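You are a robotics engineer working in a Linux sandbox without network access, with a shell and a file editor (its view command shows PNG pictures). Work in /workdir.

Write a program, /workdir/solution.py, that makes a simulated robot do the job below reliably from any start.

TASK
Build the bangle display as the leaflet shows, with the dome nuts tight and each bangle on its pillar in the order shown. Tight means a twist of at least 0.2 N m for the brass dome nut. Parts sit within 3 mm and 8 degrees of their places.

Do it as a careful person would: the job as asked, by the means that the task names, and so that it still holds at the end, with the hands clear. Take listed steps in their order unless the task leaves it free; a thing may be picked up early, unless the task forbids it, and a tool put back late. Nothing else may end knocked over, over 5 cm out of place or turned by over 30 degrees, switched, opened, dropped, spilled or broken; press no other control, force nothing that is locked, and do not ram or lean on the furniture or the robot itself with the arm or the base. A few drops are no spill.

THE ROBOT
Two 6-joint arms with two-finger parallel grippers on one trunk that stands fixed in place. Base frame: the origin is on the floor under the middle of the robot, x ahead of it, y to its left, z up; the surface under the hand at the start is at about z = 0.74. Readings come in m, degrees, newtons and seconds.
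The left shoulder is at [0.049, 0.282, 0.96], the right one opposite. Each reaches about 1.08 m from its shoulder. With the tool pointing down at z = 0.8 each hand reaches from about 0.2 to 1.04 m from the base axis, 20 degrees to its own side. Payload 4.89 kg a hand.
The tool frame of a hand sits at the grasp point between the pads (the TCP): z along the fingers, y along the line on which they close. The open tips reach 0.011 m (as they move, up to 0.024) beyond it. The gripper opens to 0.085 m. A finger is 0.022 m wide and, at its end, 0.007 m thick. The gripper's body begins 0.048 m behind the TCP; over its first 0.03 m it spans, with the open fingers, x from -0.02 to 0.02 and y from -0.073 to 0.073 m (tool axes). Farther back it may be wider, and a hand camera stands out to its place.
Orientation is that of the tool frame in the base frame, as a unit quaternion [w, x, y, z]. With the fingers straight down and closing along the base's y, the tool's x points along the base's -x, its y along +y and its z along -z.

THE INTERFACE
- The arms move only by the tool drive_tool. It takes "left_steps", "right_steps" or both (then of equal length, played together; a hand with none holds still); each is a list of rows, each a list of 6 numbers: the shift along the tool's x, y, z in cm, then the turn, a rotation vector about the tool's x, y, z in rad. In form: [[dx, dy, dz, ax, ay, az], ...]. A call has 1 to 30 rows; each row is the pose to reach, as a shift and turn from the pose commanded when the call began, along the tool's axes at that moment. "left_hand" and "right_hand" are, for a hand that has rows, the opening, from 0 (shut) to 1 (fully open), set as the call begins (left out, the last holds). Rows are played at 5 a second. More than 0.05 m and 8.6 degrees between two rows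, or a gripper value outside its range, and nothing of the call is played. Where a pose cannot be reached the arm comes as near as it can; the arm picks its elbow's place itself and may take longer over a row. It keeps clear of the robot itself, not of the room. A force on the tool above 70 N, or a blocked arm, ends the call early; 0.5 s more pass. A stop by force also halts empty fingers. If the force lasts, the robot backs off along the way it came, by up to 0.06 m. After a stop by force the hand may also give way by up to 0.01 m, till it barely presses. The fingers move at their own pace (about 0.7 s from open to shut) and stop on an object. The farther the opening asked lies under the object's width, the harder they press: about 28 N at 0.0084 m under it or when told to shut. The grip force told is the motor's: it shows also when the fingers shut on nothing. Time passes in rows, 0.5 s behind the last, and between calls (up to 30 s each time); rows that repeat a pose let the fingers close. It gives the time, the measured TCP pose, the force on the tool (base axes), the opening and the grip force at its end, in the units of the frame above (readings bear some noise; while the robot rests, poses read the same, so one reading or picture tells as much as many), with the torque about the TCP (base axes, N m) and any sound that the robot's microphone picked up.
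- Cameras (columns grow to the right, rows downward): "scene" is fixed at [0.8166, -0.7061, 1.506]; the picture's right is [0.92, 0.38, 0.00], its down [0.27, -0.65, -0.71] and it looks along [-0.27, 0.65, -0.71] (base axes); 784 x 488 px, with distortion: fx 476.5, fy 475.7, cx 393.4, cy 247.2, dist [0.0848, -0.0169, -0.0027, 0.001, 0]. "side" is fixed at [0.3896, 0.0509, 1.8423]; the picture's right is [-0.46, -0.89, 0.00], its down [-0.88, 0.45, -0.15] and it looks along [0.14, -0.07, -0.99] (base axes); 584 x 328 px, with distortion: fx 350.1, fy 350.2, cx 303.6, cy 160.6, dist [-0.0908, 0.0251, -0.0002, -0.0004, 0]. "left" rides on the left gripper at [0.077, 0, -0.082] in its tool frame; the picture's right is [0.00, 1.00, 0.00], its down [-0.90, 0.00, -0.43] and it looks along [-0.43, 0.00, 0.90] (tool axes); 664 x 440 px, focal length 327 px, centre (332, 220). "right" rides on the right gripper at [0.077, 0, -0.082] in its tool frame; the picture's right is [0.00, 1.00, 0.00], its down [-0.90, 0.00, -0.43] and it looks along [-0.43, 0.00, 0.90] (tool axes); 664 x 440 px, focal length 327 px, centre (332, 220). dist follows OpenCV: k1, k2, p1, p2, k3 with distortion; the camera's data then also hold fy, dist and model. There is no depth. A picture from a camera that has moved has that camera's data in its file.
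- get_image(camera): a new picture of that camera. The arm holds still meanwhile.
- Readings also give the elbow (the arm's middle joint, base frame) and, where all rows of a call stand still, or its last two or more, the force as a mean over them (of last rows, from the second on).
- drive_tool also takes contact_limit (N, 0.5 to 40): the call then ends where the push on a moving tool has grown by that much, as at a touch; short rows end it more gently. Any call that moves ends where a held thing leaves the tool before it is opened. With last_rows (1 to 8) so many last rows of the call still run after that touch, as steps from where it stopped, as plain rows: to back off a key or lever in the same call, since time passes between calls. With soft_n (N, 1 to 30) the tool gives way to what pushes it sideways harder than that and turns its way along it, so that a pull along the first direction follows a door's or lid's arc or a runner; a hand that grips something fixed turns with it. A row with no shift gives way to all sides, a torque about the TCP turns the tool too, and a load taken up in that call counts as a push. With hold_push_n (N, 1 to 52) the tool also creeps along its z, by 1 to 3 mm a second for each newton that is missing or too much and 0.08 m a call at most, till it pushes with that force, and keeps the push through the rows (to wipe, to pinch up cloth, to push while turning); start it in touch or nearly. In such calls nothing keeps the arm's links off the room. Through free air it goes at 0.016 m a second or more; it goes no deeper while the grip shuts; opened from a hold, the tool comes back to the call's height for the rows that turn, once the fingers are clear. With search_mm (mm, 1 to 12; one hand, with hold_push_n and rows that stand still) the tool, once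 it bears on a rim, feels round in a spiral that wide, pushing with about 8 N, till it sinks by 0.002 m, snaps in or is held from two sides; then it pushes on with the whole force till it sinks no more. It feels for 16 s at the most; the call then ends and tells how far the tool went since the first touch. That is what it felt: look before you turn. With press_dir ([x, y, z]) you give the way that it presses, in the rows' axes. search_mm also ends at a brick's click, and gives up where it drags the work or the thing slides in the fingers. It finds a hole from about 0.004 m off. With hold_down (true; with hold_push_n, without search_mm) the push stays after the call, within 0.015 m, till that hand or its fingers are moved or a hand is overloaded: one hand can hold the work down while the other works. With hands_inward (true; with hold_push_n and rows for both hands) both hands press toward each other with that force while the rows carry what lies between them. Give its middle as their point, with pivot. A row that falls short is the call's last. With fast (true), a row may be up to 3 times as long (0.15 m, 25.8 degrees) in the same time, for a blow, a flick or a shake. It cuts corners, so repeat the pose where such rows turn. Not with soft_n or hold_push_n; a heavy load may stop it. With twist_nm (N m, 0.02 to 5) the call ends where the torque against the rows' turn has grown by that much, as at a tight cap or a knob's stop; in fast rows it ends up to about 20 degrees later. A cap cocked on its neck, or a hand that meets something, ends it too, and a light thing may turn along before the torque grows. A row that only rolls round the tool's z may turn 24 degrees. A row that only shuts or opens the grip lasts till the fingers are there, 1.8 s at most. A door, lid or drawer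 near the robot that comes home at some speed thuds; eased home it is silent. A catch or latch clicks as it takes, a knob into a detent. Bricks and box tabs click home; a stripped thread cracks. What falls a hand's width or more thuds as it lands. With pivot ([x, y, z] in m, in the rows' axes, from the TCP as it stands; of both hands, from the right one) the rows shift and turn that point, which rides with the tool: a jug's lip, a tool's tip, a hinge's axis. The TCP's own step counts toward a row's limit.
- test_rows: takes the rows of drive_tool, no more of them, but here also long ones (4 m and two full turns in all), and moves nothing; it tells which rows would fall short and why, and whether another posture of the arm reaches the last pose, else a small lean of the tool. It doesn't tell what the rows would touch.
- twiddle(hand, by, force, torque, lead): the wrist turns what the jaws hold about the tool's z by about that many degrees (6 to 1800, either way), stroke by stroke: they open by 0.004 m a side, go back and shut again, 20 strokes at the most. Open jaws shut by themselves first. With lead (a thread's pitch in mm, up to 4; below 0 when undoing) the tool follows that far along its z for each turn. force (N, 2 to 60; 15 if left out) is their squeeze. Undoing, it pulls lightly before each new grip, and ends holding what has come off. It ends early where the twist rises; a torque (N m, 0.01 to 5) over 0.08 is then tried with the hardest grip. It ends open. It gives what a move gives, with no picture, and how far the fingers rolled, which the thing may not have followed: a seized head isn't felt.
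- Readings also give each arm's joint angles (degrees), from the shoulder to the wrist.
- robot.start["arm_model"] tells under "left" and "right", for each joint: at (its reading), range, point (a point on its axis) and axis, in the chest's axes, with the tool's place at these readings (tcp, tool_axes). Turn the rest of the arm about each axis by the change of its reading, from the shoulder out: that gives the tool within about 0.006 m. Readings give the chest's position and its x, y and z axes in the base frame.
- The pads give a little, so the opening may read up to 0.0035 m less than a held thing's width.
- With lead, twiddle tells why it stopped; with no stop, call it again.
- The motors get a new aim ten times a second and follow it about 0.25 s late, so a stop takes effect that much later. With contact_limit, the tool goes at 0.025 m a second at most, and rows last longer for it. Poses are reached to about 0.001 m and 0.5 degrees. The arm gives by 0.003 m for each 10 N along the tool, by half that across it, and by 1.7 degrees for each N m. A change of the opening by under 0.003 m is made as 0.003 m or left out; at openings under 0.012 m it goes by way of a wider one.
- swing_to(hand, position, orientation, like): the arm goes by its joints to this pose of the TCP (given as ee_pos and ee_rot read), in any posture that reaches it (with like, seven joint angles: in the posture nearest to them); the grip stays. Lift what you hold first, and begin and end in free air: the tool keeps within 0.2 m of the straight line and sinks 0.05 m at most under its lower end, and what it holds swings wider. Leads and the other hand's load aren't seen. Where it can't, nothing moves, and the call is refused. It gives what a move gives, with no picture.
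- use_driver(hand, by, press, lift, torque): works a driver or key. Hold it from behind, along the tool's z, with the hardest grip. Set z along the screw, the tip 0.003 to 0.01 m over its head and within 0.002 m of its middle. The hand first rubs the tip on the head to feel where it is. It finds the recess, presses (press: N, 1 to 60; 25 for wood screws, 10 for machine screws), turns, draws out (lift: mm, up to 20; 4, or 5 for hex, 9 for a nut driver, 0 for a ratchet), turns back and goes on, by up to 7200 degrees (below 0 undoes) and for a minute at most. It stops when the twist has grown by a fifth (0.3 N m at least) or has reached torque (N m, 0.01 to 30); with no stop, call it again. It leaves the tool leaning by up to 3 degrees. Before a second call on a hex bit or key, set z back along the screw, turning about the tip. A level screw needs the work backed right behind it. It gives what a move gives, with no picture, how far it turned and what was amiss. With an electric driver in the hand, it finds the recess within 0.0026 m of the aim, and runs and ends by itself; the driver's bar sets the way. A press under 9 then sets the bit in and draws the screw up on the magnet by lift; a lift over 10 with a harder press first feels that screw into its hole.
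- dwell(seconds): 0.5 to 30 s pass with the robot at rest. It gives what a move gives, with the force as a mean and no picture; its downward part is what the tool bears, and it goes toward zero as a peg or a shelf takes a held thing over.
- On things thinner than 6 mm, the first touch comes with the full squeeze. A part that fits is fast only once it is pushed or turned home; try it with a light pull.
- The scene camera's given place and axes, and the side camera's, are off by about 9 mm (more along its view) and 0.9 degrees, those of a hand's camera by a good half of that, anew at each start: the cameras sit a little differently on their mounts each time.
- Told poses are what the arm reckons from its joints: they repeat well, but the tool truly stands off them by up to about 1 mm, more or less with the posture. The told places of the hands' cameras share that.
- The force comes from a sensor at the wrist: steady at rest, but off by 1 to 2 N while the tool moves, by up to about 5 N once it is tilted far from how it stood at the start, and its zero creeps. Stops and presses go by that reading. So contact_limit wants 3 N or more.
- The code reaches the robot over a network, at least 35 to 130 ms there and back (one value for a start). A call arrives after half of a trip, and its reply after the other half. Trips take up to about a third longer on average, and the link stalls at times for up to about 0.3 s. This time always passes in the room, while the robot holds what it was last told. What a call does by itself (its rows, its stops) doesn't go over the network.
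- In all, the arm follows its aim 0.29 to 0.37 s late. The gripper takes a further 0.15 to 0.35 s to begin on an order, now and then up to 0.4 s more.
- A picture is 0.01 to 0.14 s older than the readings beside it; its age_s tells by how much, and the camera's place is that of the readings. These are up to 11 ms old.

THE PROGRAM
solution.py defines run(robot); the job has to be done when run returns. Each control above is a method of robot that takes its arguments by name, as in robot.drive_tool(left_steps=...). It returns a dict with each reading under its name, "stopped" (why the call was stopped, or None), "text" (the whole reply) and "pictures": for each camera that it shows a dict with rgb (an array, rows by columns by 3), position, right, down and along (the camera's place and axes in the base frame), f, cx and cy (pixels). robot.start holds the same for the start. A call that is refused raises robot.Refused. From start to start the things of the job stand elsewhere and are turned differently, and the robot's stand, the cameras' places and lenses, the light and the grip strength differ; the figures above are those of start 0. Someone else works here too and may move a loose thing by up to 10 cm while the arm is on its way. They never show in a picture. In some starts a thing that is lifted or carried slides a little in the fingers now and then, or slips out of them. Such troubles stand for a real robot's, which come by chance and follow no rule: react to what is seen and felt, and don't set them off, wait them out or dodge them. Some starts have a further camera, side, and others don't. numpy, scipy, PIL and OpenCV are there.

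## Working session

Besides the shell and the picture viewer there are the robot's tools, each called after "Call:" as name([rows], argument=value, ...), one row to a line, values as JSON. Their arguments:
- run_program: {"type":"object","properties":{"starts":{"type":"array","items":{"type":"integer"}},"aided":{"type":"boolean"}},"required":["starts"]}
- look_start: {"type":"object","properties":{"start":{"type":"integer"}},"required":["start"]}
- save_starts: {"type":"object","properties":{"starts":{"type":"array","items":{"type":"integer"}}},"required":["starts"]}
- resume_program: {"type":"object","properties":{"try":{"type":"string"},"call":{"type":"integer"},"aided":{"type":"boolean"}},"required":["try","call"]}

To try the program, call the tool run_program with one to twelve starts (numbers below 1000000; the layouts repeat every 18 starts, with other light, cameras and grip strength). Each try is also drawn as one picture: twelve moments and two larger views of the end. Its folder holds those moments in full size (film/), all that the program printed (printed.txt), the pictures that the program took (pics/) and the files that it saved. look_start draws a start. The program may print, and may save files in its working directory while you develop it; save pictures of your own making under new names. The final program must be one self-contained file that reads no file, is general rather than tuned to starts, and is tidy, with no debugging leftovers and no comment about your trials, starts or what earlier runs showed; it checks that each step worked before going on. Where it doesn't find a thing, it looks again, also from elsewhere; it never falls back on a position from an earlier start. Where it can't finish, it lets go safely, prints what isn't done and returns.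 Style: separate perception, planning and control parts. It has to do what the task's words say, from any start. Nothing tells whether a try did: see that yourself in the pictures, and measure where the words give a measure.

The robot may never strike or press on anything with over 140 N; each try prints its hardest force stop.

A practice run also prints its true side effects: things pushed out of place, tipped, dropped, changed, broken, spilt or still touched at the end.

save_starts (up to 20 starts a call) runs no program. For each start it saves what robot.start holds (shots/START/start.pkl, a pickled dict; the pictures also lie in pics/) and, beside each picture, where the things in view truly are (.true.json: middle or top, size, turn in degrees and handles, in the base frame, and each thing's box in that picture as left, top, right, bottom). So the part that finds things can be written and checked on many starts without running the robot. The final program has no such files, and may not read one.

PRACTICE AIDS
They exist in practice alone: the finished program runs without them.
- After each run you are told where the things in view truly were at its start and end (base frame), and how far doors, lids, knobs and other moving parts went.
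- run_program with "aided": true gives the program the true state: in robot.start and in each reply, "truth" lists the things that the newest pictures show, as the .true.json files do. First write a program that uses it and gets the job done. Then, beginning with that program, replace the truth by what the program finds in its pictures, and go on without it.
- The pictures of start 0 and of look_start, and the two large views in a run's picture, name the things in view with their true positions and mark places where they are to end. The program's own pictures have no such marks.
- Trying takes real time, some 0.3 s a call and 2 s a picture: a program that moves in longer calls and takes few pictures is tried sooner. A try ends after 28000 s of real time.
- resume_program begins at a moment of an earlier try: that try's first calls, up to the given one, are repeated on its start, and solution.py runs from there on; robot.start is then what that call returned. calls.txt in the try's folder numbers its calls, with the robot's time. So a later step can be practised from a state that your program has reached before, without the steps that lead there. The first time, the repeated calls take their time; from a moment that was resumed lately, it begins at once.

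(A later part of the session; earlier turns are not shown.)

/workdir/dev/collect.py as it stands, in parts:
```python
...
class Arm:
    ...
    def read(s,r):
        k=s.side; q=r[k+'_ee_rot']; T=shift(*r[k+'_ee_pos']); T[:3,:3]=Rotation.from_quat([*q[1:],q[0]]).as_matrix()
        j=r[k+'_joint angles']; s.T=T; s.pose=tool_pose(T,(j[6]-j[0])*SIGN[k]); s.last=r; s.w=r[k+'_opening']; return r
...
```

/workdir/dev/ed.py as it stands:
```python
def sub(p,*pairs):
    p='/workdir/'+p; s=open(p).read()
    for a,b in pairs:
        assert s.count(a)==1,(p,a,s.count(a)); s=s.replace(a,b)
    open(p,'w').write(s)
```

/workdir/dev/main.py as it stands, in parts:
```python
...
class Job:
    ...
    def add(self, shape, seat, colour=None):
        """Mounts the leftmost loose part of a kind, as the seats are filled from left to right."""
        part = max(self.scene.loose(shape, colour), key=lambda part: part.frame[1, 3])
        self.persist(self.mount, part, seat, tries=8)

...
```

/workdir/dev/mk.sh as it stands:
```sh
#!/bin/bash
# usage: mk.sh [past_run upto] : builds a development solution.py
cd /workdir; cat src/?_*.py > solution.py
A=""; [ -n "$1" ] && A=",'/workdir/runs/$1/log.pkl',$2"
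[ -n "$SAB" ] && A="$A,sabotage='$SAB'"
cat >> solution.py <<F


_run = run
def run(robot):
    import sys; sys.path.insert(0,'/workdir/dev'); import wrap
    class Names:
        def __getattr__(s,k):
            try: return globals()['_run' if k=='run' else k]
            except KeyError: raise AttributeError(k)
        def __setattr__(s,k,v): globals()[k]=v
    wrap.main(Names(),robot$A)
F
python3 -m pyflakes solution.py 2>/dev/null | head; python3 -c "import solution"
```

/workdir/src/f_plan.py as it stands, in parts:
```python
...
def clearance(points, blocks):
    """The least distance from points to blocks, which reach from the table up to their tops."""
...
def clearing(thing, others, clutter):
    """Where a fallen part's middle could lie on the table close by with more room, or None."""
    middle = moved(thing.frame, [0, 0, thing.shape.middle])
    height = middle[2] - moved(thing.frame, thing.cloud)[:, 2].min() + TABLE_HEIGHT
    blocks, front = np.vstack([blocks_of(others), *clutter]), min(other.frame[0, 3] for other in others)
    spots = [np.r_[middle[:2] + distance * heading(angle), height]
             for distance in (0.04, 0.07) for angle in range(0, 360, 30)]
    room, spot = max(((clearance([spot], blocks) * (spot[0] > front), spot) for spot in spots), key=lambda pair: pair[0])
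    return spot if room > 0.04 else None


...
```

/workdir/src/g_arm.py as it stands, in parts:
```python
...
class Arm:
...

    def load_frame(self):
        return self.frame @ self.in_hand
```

Call:
resume_program(try="026_start0", call=257, aided=true)

```text
start 0: the program ran to its end; ended at 2059 s after 601 calls; force stops 0; side effects: none; picture: runs/028_start0/film.png
truly, at the start (base frame, m): oak display base middle [0.62, 0.019, 0.789], turned -93.0 degrees; cream velvet pillar middle [0.485, -0.192, 0.771], turned -142.0 degrees; cream velvet pillar middle [0.592, -0.232, 0.771], turned -173.0 degrees; cream velvet pillar middle [0.826, -0.171, 0.771], turned -76.0 degrees; black display bangle middle [0.718, 0.373, 0.745], turned -136.0 degrees; tan display bangle middle [0.71, -0.265, 0.745], turned -170.0 degrees; red display bangle middle [0.426, 0.157, 0.745], turned -115.0 degrees; brown studded display bangle middle [0.529, -0.335, 0.745], turned -123.0 degrees; pink glitter display bangle middle [0.755, 0.26, 0.745], turned -108.0 degrees; silver glitter display bangle middle [0.578, 0.382, 0.745], turned 6.0 degrees; blue display bangle middle [0.576, 0.261, 0.745], turned -149.0 degrees; green display bangle middle [0.444, 0.397, 0.745], turned 158.0 degrees; purple display bangle middle [0.636, -0.37, 0.745], turned -75.0 degrees; black sign post middle [0.752, -0.109, 0.827], turned -108.0 degrees; black sign post middle [0.735, -0.16, 0.827], turned -108.0 degrees; header sign middle [0.777, 0.073, 0.765], turned 131.0 degrees
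truly, at the end (base frame, m): oak display base middle [0.618, 0.019, 0.789], turned -93.0 degrees; cream velvet pillar middle [0.601, 0.02, 0.793], turned -56.0 degrees; cream velvet pillar middle [0.595, -0.081, 0.793], turned -172.0 degrees; cream velvet pillar middle [0.608, 0.119, 0.793], turned -81.0 degrees; black display bangle middle [0.608, 0.12, 0.767], turned 150.0 degrees; tan display bangle middle [0.607, 0.119, 0.778], turned 177.0 degrees; red display bangle middle [0.608, 0.12, 0.789], turned -160.0 degrees; brown studded display bangle middle [0.602, 0.019, 0.767], turned 155.0 degrees; pink glitter display bangle middle [0.603, 0.019, 0.778], turned 176.0 degrees; silver glitter display bangle middle [0.602, 0.02, 0.789], turned -159.0 degrees; blue display bangle middle [0.596, -0.081, 0.767], turned 152.0 degrees; green display bangle middle [0.597, -0.08, 0.778], turned 175.0 degrees; purple display bangle middle [0.594, -0.083, 0.789], turned -160.0 degrees; black sign post middle [0.666, 0.066, 0.829], turned -73.0 degrees; black sign post middle [0.661, -0.034, 0.829], turned -104.0 degrees; header sign middle [0.664, 0.017, 0.922], turned 87.0 degrees
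Trying again: dropped on purpose.
Trying again: the pillar had toppled.
Trying again: the dome nut had toppled.
Trying again: dropped on purpose.
Trying again: there is no way to take the dome nut to its place.
Trying again: the dome nut had toppled.
While setting the dome nut down: the dome nut slipped out of the fingers.
Trying again: the dome nut had toppled.
Trying again: dropped on purpose.
Trying again: the dome nut is not between the fingers.
Trying again: dropped on purpose.
Trying again: dropped on purpose.
Trying again: dropped on purpose.
Trying again: the silver bangle is not seen on its seat.
Trying again: dropped on purpose.
Trying again: dropped on purpose.
calls 858 t 2058.5 cpu 64
```

```bash
cd /workdir && awk '$1>=257' runs/028_start0/trace.txt | grep -E "SAB|measure|found|!!|SEAT|twist" | cut -c1-200 | head -130
```

```text
 257  720.3   measure dome nut 3 sup 0.88/120 [537.9   0.6 762.  173.9] axis [ 0. -0. -1.]
 257  720.3 found [537.9   0.6 762.  173.9]
 268  786.2 !! free the dome nut had toppled
 270  789.0 !! search dome nut [498.6  55.  759.5  34.4]
 283  823.1   measure dome nut 3 sup 0.91/114 [497.3  48.1 753.8  61.3] axis [0.48 0.88 0.  ]
 283  823.1 found [497.3  48.1 753.8  61.3]
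 292  843.0 !! stopped in row 5 (left hand): the held thing left the tool; the commanded pose is now the measured one []
 292  843.0 !! free the dome nut had toppled
 294  846.0 !! search dome nut [494.3  51.1 788.6  60.8]
 306  874.5   measure dome nut 3 sup 0.88/114 [480.5  25.  740.    0. ] axis [0. 0. 1.]
 306  874.5 found [480.5  25.  740.    0. ]
 308  878.3   measure dome nut 1 sup 0.94/47 [480.8  25.2 740.    0. ] axis [0. 0. 1.]
 341  922.2   SEAT dome nut True
 341  922.2 SAB dome nut [('over', (0.035, 0.02, -0.03))]
 344  933.5   measure dome nut 1 sup 1.00/49 [463.5 -18.5 740.    0. ] axis [0. 0. 1.]
 354  952.9 SAB dropped [ 0.63 -0.06  0.81]
 354  952.9 !! free dropped on purpose
 356  955.9 !! search dome nut [633.9 -60.7 811.6  -2.8]
 368  985.0   measure dome nut 3 sup 0.75/126 [630.4 -60.5 762.    0. ] axis [0. 0. 1.]
 368  985.0 found [630.4 -60.5 762.    0. ]
 370  992.0   measure dome nut 1 sup 0.60/47 [630.7 -60.8 762.   -0. ] axis [0. 0. 1.]
 373  999.9 !! free the dome nut is not between the fingers
 377 1005.9   measure dome nut 1 sup 0.60/47 [630.7 -60.9 762.   -0. ] axis [0. 0. 1.]
 392 1029.2   SEAT dome nut True
 434 1132.3 twist 0.46
 477 1234.9 twist 0.31
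 524 1356.8 twist 0.39
 529 1368.3 SAB black [('drop', 0.1, (0, 0))]
 532 1376.2   measure bangle 1 sup 0.87/180 [ 719.2  373.4  740.  -136. ] axis [0. 0. 1.]
 534 1382.1   measure bangle 1 sup 0.87/180 [ 718.9  373.7  740.  -136. ] axis [0. 0. 1.]
 541 1395.0 !! None ['heard=thud']
 541 1395.0 SAB dropped [0.72 0.37 0.84]
 541 1395.0 !! free dropped on purpose
 543 1398.2 !! search black bangle [ 718.8  373.2  839.7 -135.9]
 555 1425.1   measure bangle 3 sup 0.94/474 [ 719.1  373.1  740.  -140. ] axis [0. 0. 1.]
 555 1425.1 found [ 719.1  373.1  740.  -140. ]
 557 1430.1   measure bangle 1 sup 0.83/180 [ 719.5  373.2  740.  -140. ] axis [0. 0. 1.]
 559 1435.9   measure bangle 1 sup 0.87/180 [ 718.9  373.4  740.  -139. ] axis [0. 0. 1.]
 575 1468.3   SEAT black bangle True
 575 1468.3 SAB brown [('over', (0, 0, 0.002))]
 578 1478.2   measure bangle 1 sup 0.80/183 [ 531.  -335.5  740.  -123. ] axis [0. 0. 1.]
 588 1499.1 !! None ['heard=thud']
 588 1499.1 SAB dropped [0.6  0.02 0.85]
 588 1499.1 !! free dropped on purpose
 597 1522.5   SEAT brown bangle True
 597 1522.5 SAB blue []
 601 1536.5   measure bangle 1 sup 0.85/183 [ 576.2  260.5  740.  -149. ] axis [0. 0. 1.]
 615 1563.3   SEAT blue bangle True
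 615 1563.3 SAB tan []
 617 1567.7   measure bangle 1 sup 0.81/183 [ 710.6 -264.8  740.  -170. ] axis [0. 0. 1.]
 633 1598.7   SEAT tan bangle True
 633 1598.7 SAB pink []
 636 1610.8   measure bangle 1 sup 0.86/180 [ 755.7  260.1  740.  -107. ] axis [0. 0. 1.]
 657 1646.5   SEAT pink bangle True
 657 1646.5 SAB green []
 659 1651.9   measure bangle 1 sup 0.96/180 [445.4 397.4 740.  158. ] axis [0. 0. 1.]
 679 1690.5   SEAT green bangle True
 679 1690.5 SAB red []
 681 1695.3   measure bangle 1 sup 0.86/180 [ 427.4  156.9  740.  -115. ] axis [0. 0. 1.]
 697 1725.9   SEAT red bangle True
 697 1725.9 SAB silver [('drop', 0.03, (10, 0))]
 699 1730.5   measure bangle 1 sup 0.83/180 [579.4 382.3 740.    6. ] axis [0. 0. 1.]
 706 1744.3 SAB dropped [0.58 0.38 0.77]
 706 1744.3 !! free dropped on purpose
 708 1747.5 !! search silver bangle [582.5 382.1 770.6   6.1]
 721 1780.5   measure bangle 3 sup 0.75/473 [576.3 383.2 740.    5. ] axis [0. 0. 1.]
 721 1780.5 found [576.3 383.2 740.    5. ]
 723 1786.6   measure bangle 1 sup 0.86/180 [576.2 383.3 740.    5. ] axis [0. 0. 1.]
 725 1789.6   measure bangle 1 sup 0.88/180 [575.8 383.2 740.    5. ] axis [0. 0. 1.]
 741 1822.2   SEAT silver bangle False
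 741 1822.2 !! free the silver bangle is not seen on its seat
 749 1841.8   SEAT silver bangle True
 749 1841.8 SAB purple [('over', (0.002, 0, 0.01))]
 752 1852.3   measure bangle 1 sup 0.82/184 [ 637.4 -370.4  740.   -75. ] axis [0. 0. 1.]
 762 1873.2 SAB dropped [ 0.6  -0.08  0.86]
 762 1873.2 !! free dropped on purpose
 771 1893.6   SEAT purple bangle True
 771 1893.6 SAB post []
 773 1897.5   measure post 1 sup 0.89/63 [ 751.9 -108.4  746.    -0. ] axis [0. 0. 1.]
 793 1929.8   SEAT post True
 793 1929.8 SAB post []
 795 1933.2   measure post 1 sup 1.00/63 [ 735.4 -160.   746.    -0. ] axis [0. 0. 1.]
 814 1963.3   SEAT post True
 814 1963.3 SAB header sign [('drop', 0.03, (0, 0))]
 817 1974.1   measure header sign 1 sup 1.00/193 [777.4  73.4 740.  -48.6] axis [0. 0. 1.]
 824 1987.3 SAB dropped [0.78 0.07 0.77]
 824 1987.3 !! free dropped on purpose
 826 1990.1 !! search header sign [777.8  73.6 770.4 -48.6]
 838 2020.9   measure header sign 3 sup 0.94/508 [790.   78.8 740.  -51.4] axis [0. 0. 1.]
 838 2020.9 found [790.   78.8 740.  -51.4]
 840 2024.0   measure header sign 1 sup 0.99/192 [789.9  78.7 740.  -51.4] axis [0. 0. 1.]
 857 2053.4   SEAT header sign True
 857 2053.4 !! free None
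```

View /workdir/runs/028_start0/film.png

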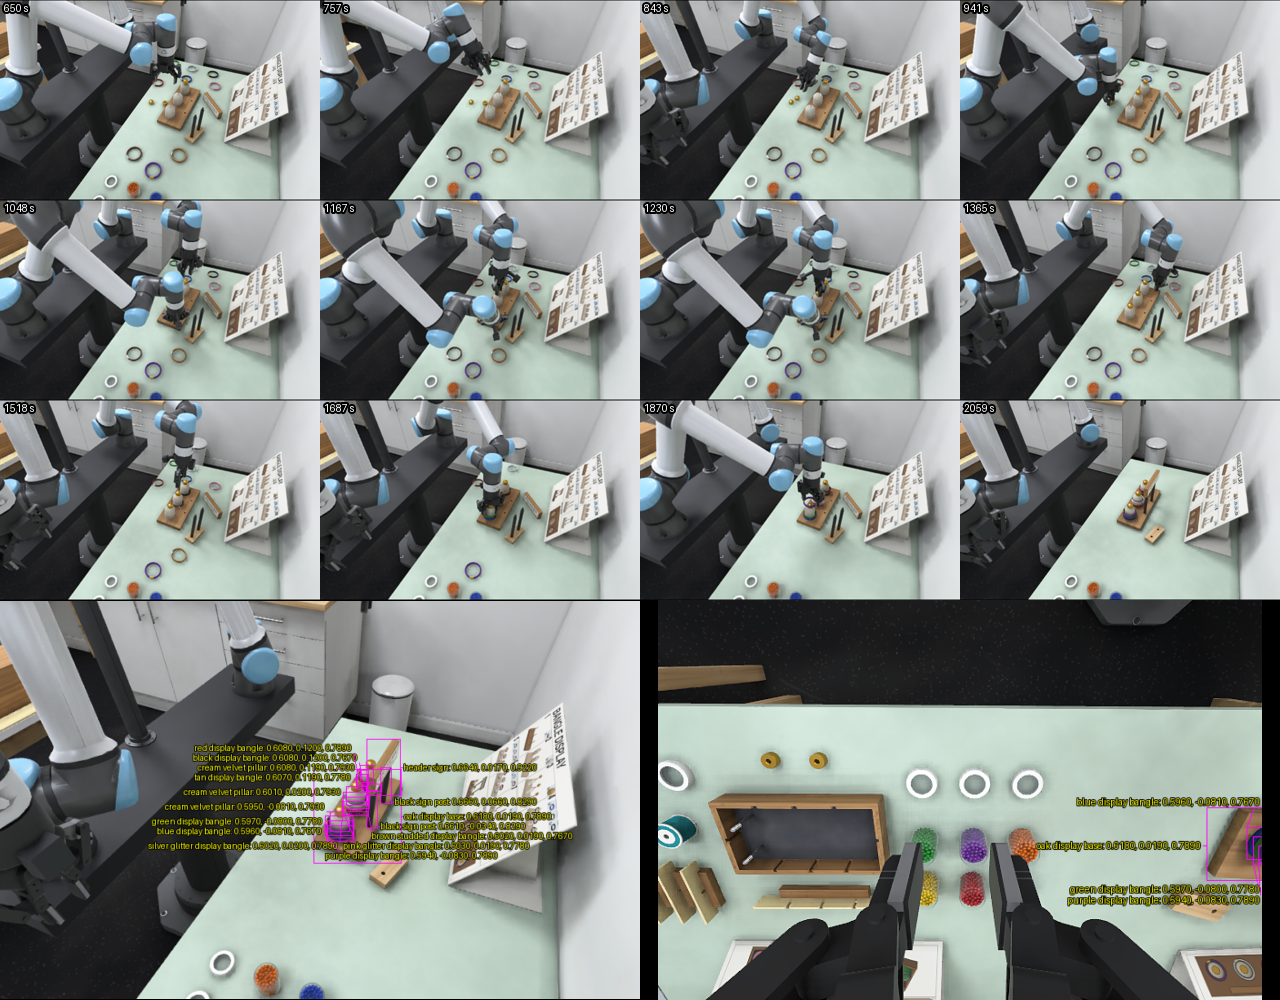

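```bash
cd /workdir/dev && cat bang.py && python3 bang.py 028; awk '$1>=283 && $1<=294' ../runs/028_start0/trace.txt | cut -c1-200;  awk '$1>=735 && $1<=750' ../runs/028_start0/trace.txt | cut -c1-200; awk '$1>=762 && $1<=771' ../runs/028_start0/trace.txt | cut -c1-200
```

```text
import sys,glob,re,os
sys.path.insert(0,'/workdir/dev')
import wrap, numpy as np
LAY={'black':(0,0),'brown':(0,1),'blue':(0,2),'tan':(1,0),'pink':(1,1),'green':(1,2),'red':(2,0),'silver':(2,1),'purple':(2,2)}
W=lambda a:(a+180)%360-180
for run in sorted(glob.glob(f'/workdir/runs/{sys.argv[1]}*')):
    L=wrap.read_log(run+'/log.pkl'); hist={}; base=None; pil=[]
    for n,(nm,kw,r) in enumerate(L):
        T=r.get('truth') or []
        for t in T:
            if 'base' in t['name']: base=t
        for t in T:
            if 'bangle' in t['name'] and base:
                c=t['name'].split()[0]; lv,st=LAY[c]
                a=np.radians(base['yaw']); R=np.array([[np.cos(a),-np.sin(a)],[np.sin(a),np.cos(a)]])
                d=R.T@(np.array(t['centre'][:2])-base['centre'][:2])-[(st-1)*0.1,-0.0165]
                if np.linalg.norm(d)<0.01 and abs(t['centre'][2]-0.7675-0.011*lv)<0.004:
                    s=(tuple(t['centre'][:2]),t['yaw'])
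                    h=hist.setdefault(c,[])
                    if not h or h[-1][0]!=s: h.append((s,n,np.round(d*1000,1),W(t['yaw']-base['yaw']-(-115+25*lv))))
    print(os.path.basename(run))
    for c in LAY:
        if c in hist: print('  %-7s'%c,' | '.join(f'{n} ({d[0]:.1f},{d[1]:.1f}) {y:+.0f}' for _,n,d,y in hist[c]))
028_start0
  black   573 (-0.3,1.2) -2
  brown   588 (0.8,0.5) +3
  blue    613 (1.0,-0.2) +0
  tan     631 (0.7,0.3) +0
  pink    655 (0.8,1.5) -1
  green   677 (0.0,-0.3) -2 | 762 (-0.0,0.7) -2
  red     693 (-0.3,1.2) -1 | 695 (-0.3,1.2) -2
  silver  737 (-0.2,0.5) +0 | 739 (-0.2,0.5) -1
  purple  762 (3.1,-2.1) -2
 283  823.1   measure dome nut 3 sup 0.91/114 [497.3  48.1 753.8  61.3] axis [0.48 0.88 0.  ]
 283  823.1 found [497.3  48.1 753.8  61.3]
 283  823.1 plan left [506.1  64.3 770.2  61.3 -14.4 -26.3] [497.   47.7 770.2  61.3  14.4  26.3] 10.1 clutter 
 286  831.7   fit dome nut sup 0.66/44 d [-0.3 -0.  -0. ] [496.9  48.  753.8  62. ]
 286  831.7 plan left [505.6  64.3 770.2  62.  -14.1 -26.5] [496.7  47.6 770.2  62.   14.1  26.5] 10.0 clutter 0
 288  838.8   creep False [-0.2 -0.  -0.1] z 770.1 F [-0.6  1.   0.2]
 289  838.8   fit dome nut sup 0.71/73 d [-3.2  3.4 -0. ] [493.7  51.4 753.8  60.1]
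 291  841.6   fingers 18.6 27.1 F [-0.6  1.   0.1]
 292  843.0 !! stopped in row 5 (left hand): the held thing left the tool; the commanded pose is now the measured one []
 292  843.0 !! free the dome nut had toppled
 293  844.3   fingers 23.5 23.5 F [-0.7  1.1 -0.3]
 294  846.0 === mount dome nut [  0. -16.  91.   0.]
 294  846.0 !! search dome nut [494.3  51.1 788.6  60.8]
 736 1812.1   centre [-0.26 -0.01 -0.3 ]
 737 1818.8   creep False [ 0.6  0.  -0.6] z 805.0 F [-0.1 -0.3  0.3]
 738 1818.8   inhand sup 0.88/116 [ 0.3 -0.1 -1.7  0. ] z 786.9
 739 1820.5   fingers 82.0 82.3 F [ 0.1 -0.6  0.4]
 741 1822.2   fit bangle sup 0.51/121 d [ 0.2 -0.1 -0.2] [ 602.7   19.3  783.8 -158.3]
 741 1822.2   SEAT silver bangle False
 741 1822.2 !! free the silver bangle is not seen on its seat
 742 1823.9   fingers 87.3 85.2 F [-0.1 -0.2 -0.4]
 743 1825.6 === mount silver bangle [  0. -16.  44. -65.]
 749 1841.8   fit bangle sup 0.69/350 d [0.6 0.4 0. ] [ 603.1   19.9  784.  -158.3]
 749 1841.8   SEAT silver bangle True
 749 1841.8 SAB purple [('over', (0.002, 0, 0.01))]
 749 1841.8 === mount purple bangle [100. -16.  44. -65.]
 749 1841.8 plan right [ 637.3 -370.4  758.4  -22.5    0.     0. ] [ 596.8  -80.4  808.5 -105.8    0.     0. ] 6.2 clutter 
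 762 1873.2   fingers 82.0 82.1 F [ 0.3 -0.2 -0.4]
 762 1873.2 SAB dropped [ 0.6  -0.08  0.86]
 762 1873.2 !! free dropped on purpose
 763 1874.7   fingers 87.1 85.2 F [ 0.1 -0.3 -0.6]
 764 1876.4 === mount purple bangle [100. -16.  44. -65.]
 771 1893.6   fit bangle sup 0.71/329 d [-1.1 -2.8 -0.4] [ 595.2  -82.7  783.7 -158.2]
 771 1893.6   SEAT purple bangle True
 771 1893.6 SAB post []
 771 1893.6 === mount post [-50.  46.   8.   0.]
 771 1893.6 plan right [ 752.2 -108.7  880.   -90.     0.     0. ] [666.5  66.4 882.  -55.7   0.    0. ] 5.5 clutter 
```

```bash
cd /workdir && cat src/?_*.py > /tmp/s.py && python3 -m pyflakes /tmp/s.py; awk 'length>120 {print FILENAME": "FNR": "length}' src/*.py; python3 - <<'E'
import re,ast
s=open('/tmp/s.py').read()
t=ast.parse(s)
names=set()
for n in ast.walk(t):
    if isinstance(n,(ast.FunctionDef,ast.ClassDef)): names.add(n.name)
for n in t.body:
    if isinstance(n,ast.Assign):
        for x in ast.walk(n.targets[0]):
            if isinstance(x,ast.Name): names.add(x.id)
for n in sorted(names):
    if len(re.findall(r'\b'+n+r'\b',s))<2: print('unused',n)
E
cat dev/slides.py; ls runs | tail -8; df -h /workdir | tail -1
```

```text
src/f_plan.py: 205: 121
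unused load_frame
import re,sys,glob
import numpy as np
for f in sorted(glob.glob(f'/workdir/runs/{sys.argv[1]}*/trace.txt')):
    cur=''; k=0; out=[]
    for l in open(f):
        if '=== mount' in l: cur=re.search(r'mount (.*?) \[',l)[1]; k+=1; j=0
        if 'inhand' in l:
            j+=1
            v=np.array(re.search(r'\[(.*)\]',l)[1].split(),float)
            if np.abs(v[:3]).max()>2.6 or abs(v[-1])>2: out.append(f'  {l.split()[0]} #{k} {cur} look{j} {l.split()[4]} {v}')
    print(f.split('/')[-2]); print('\n'.join(out))
021_start0
022_start0
023_start0
024_start0
025_start0
026_start0
027_start0
028_start0
/dev/vda        252G  5.1G   77G   7% /
python3.13: No module named pyflakes
```

```bash
cd /workdir/dev && python3 - <<'E'
import ed
ed.sub('src/g_arm.py',("""

    def load_frame(self):
        return self.frame @ self.in_hand
""","\n"))
ed.sub('src/f_plan.py',("""    room, spot = max(((clearance([spot], blocks) * (spot[0] > front), spot) for spot in spots), key=lambda pair: pair[0])
    return spot if room > 0.04 else None
""","""    rooms = [clearance([spot], blocks) * (spot[0] > front) for spot in spots]
    return spots[np.argmax(rooms)] if max(rooms) > 0.04 else None
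"""))
E
tail -8 ../src/g_arm.py | cat -A | cut -c1-80; ls ../runs/019_start7 ../runs/019_start7/film; ./mk.sh; tail -15 ../solution.py
```

```text
        return View(self.robot.get_image(camera=self.side)["pictures"][self.side
$
    def points(self, opening=None):$
        """The hand and its load as points in the tool's frame."""$
        points = hand_points(max(self.opening, opening or 0))$
        return np.vstack([points, moved(self.in_hand, self.held.cloud[::3])]) if
$
$
../runs/019_start7:
calls.txt
film
film.png
pics
printed.txt
solution.py

../runs/019_start7/film:
00_0s.png
01_47s.png
02_90s.png
03_149s.png
04_210s.png
05_300s.png
06_373s.png
07_516s.png
08_708s.png
09_881s.png
10_1034s.png
11_1194s.png
    try:
        job.withdraw()
    except (Trouble, robot.Refused) as trouble:
        print(f"The hands could not be parked: {trouble}.")


_run = run
def run(robot):
    import sys; sys.path.insert(0,'/workdir/dev'); import wrap
    class Names:
        def __getattr__(s,k):
            try: return globals()['_run' if k=='run' else k]
            except KeyError: raise AttributeError(k)
        def __setattr__(s,k,v): globals()[k]=v
    wrap.main(Names(),robot)
```

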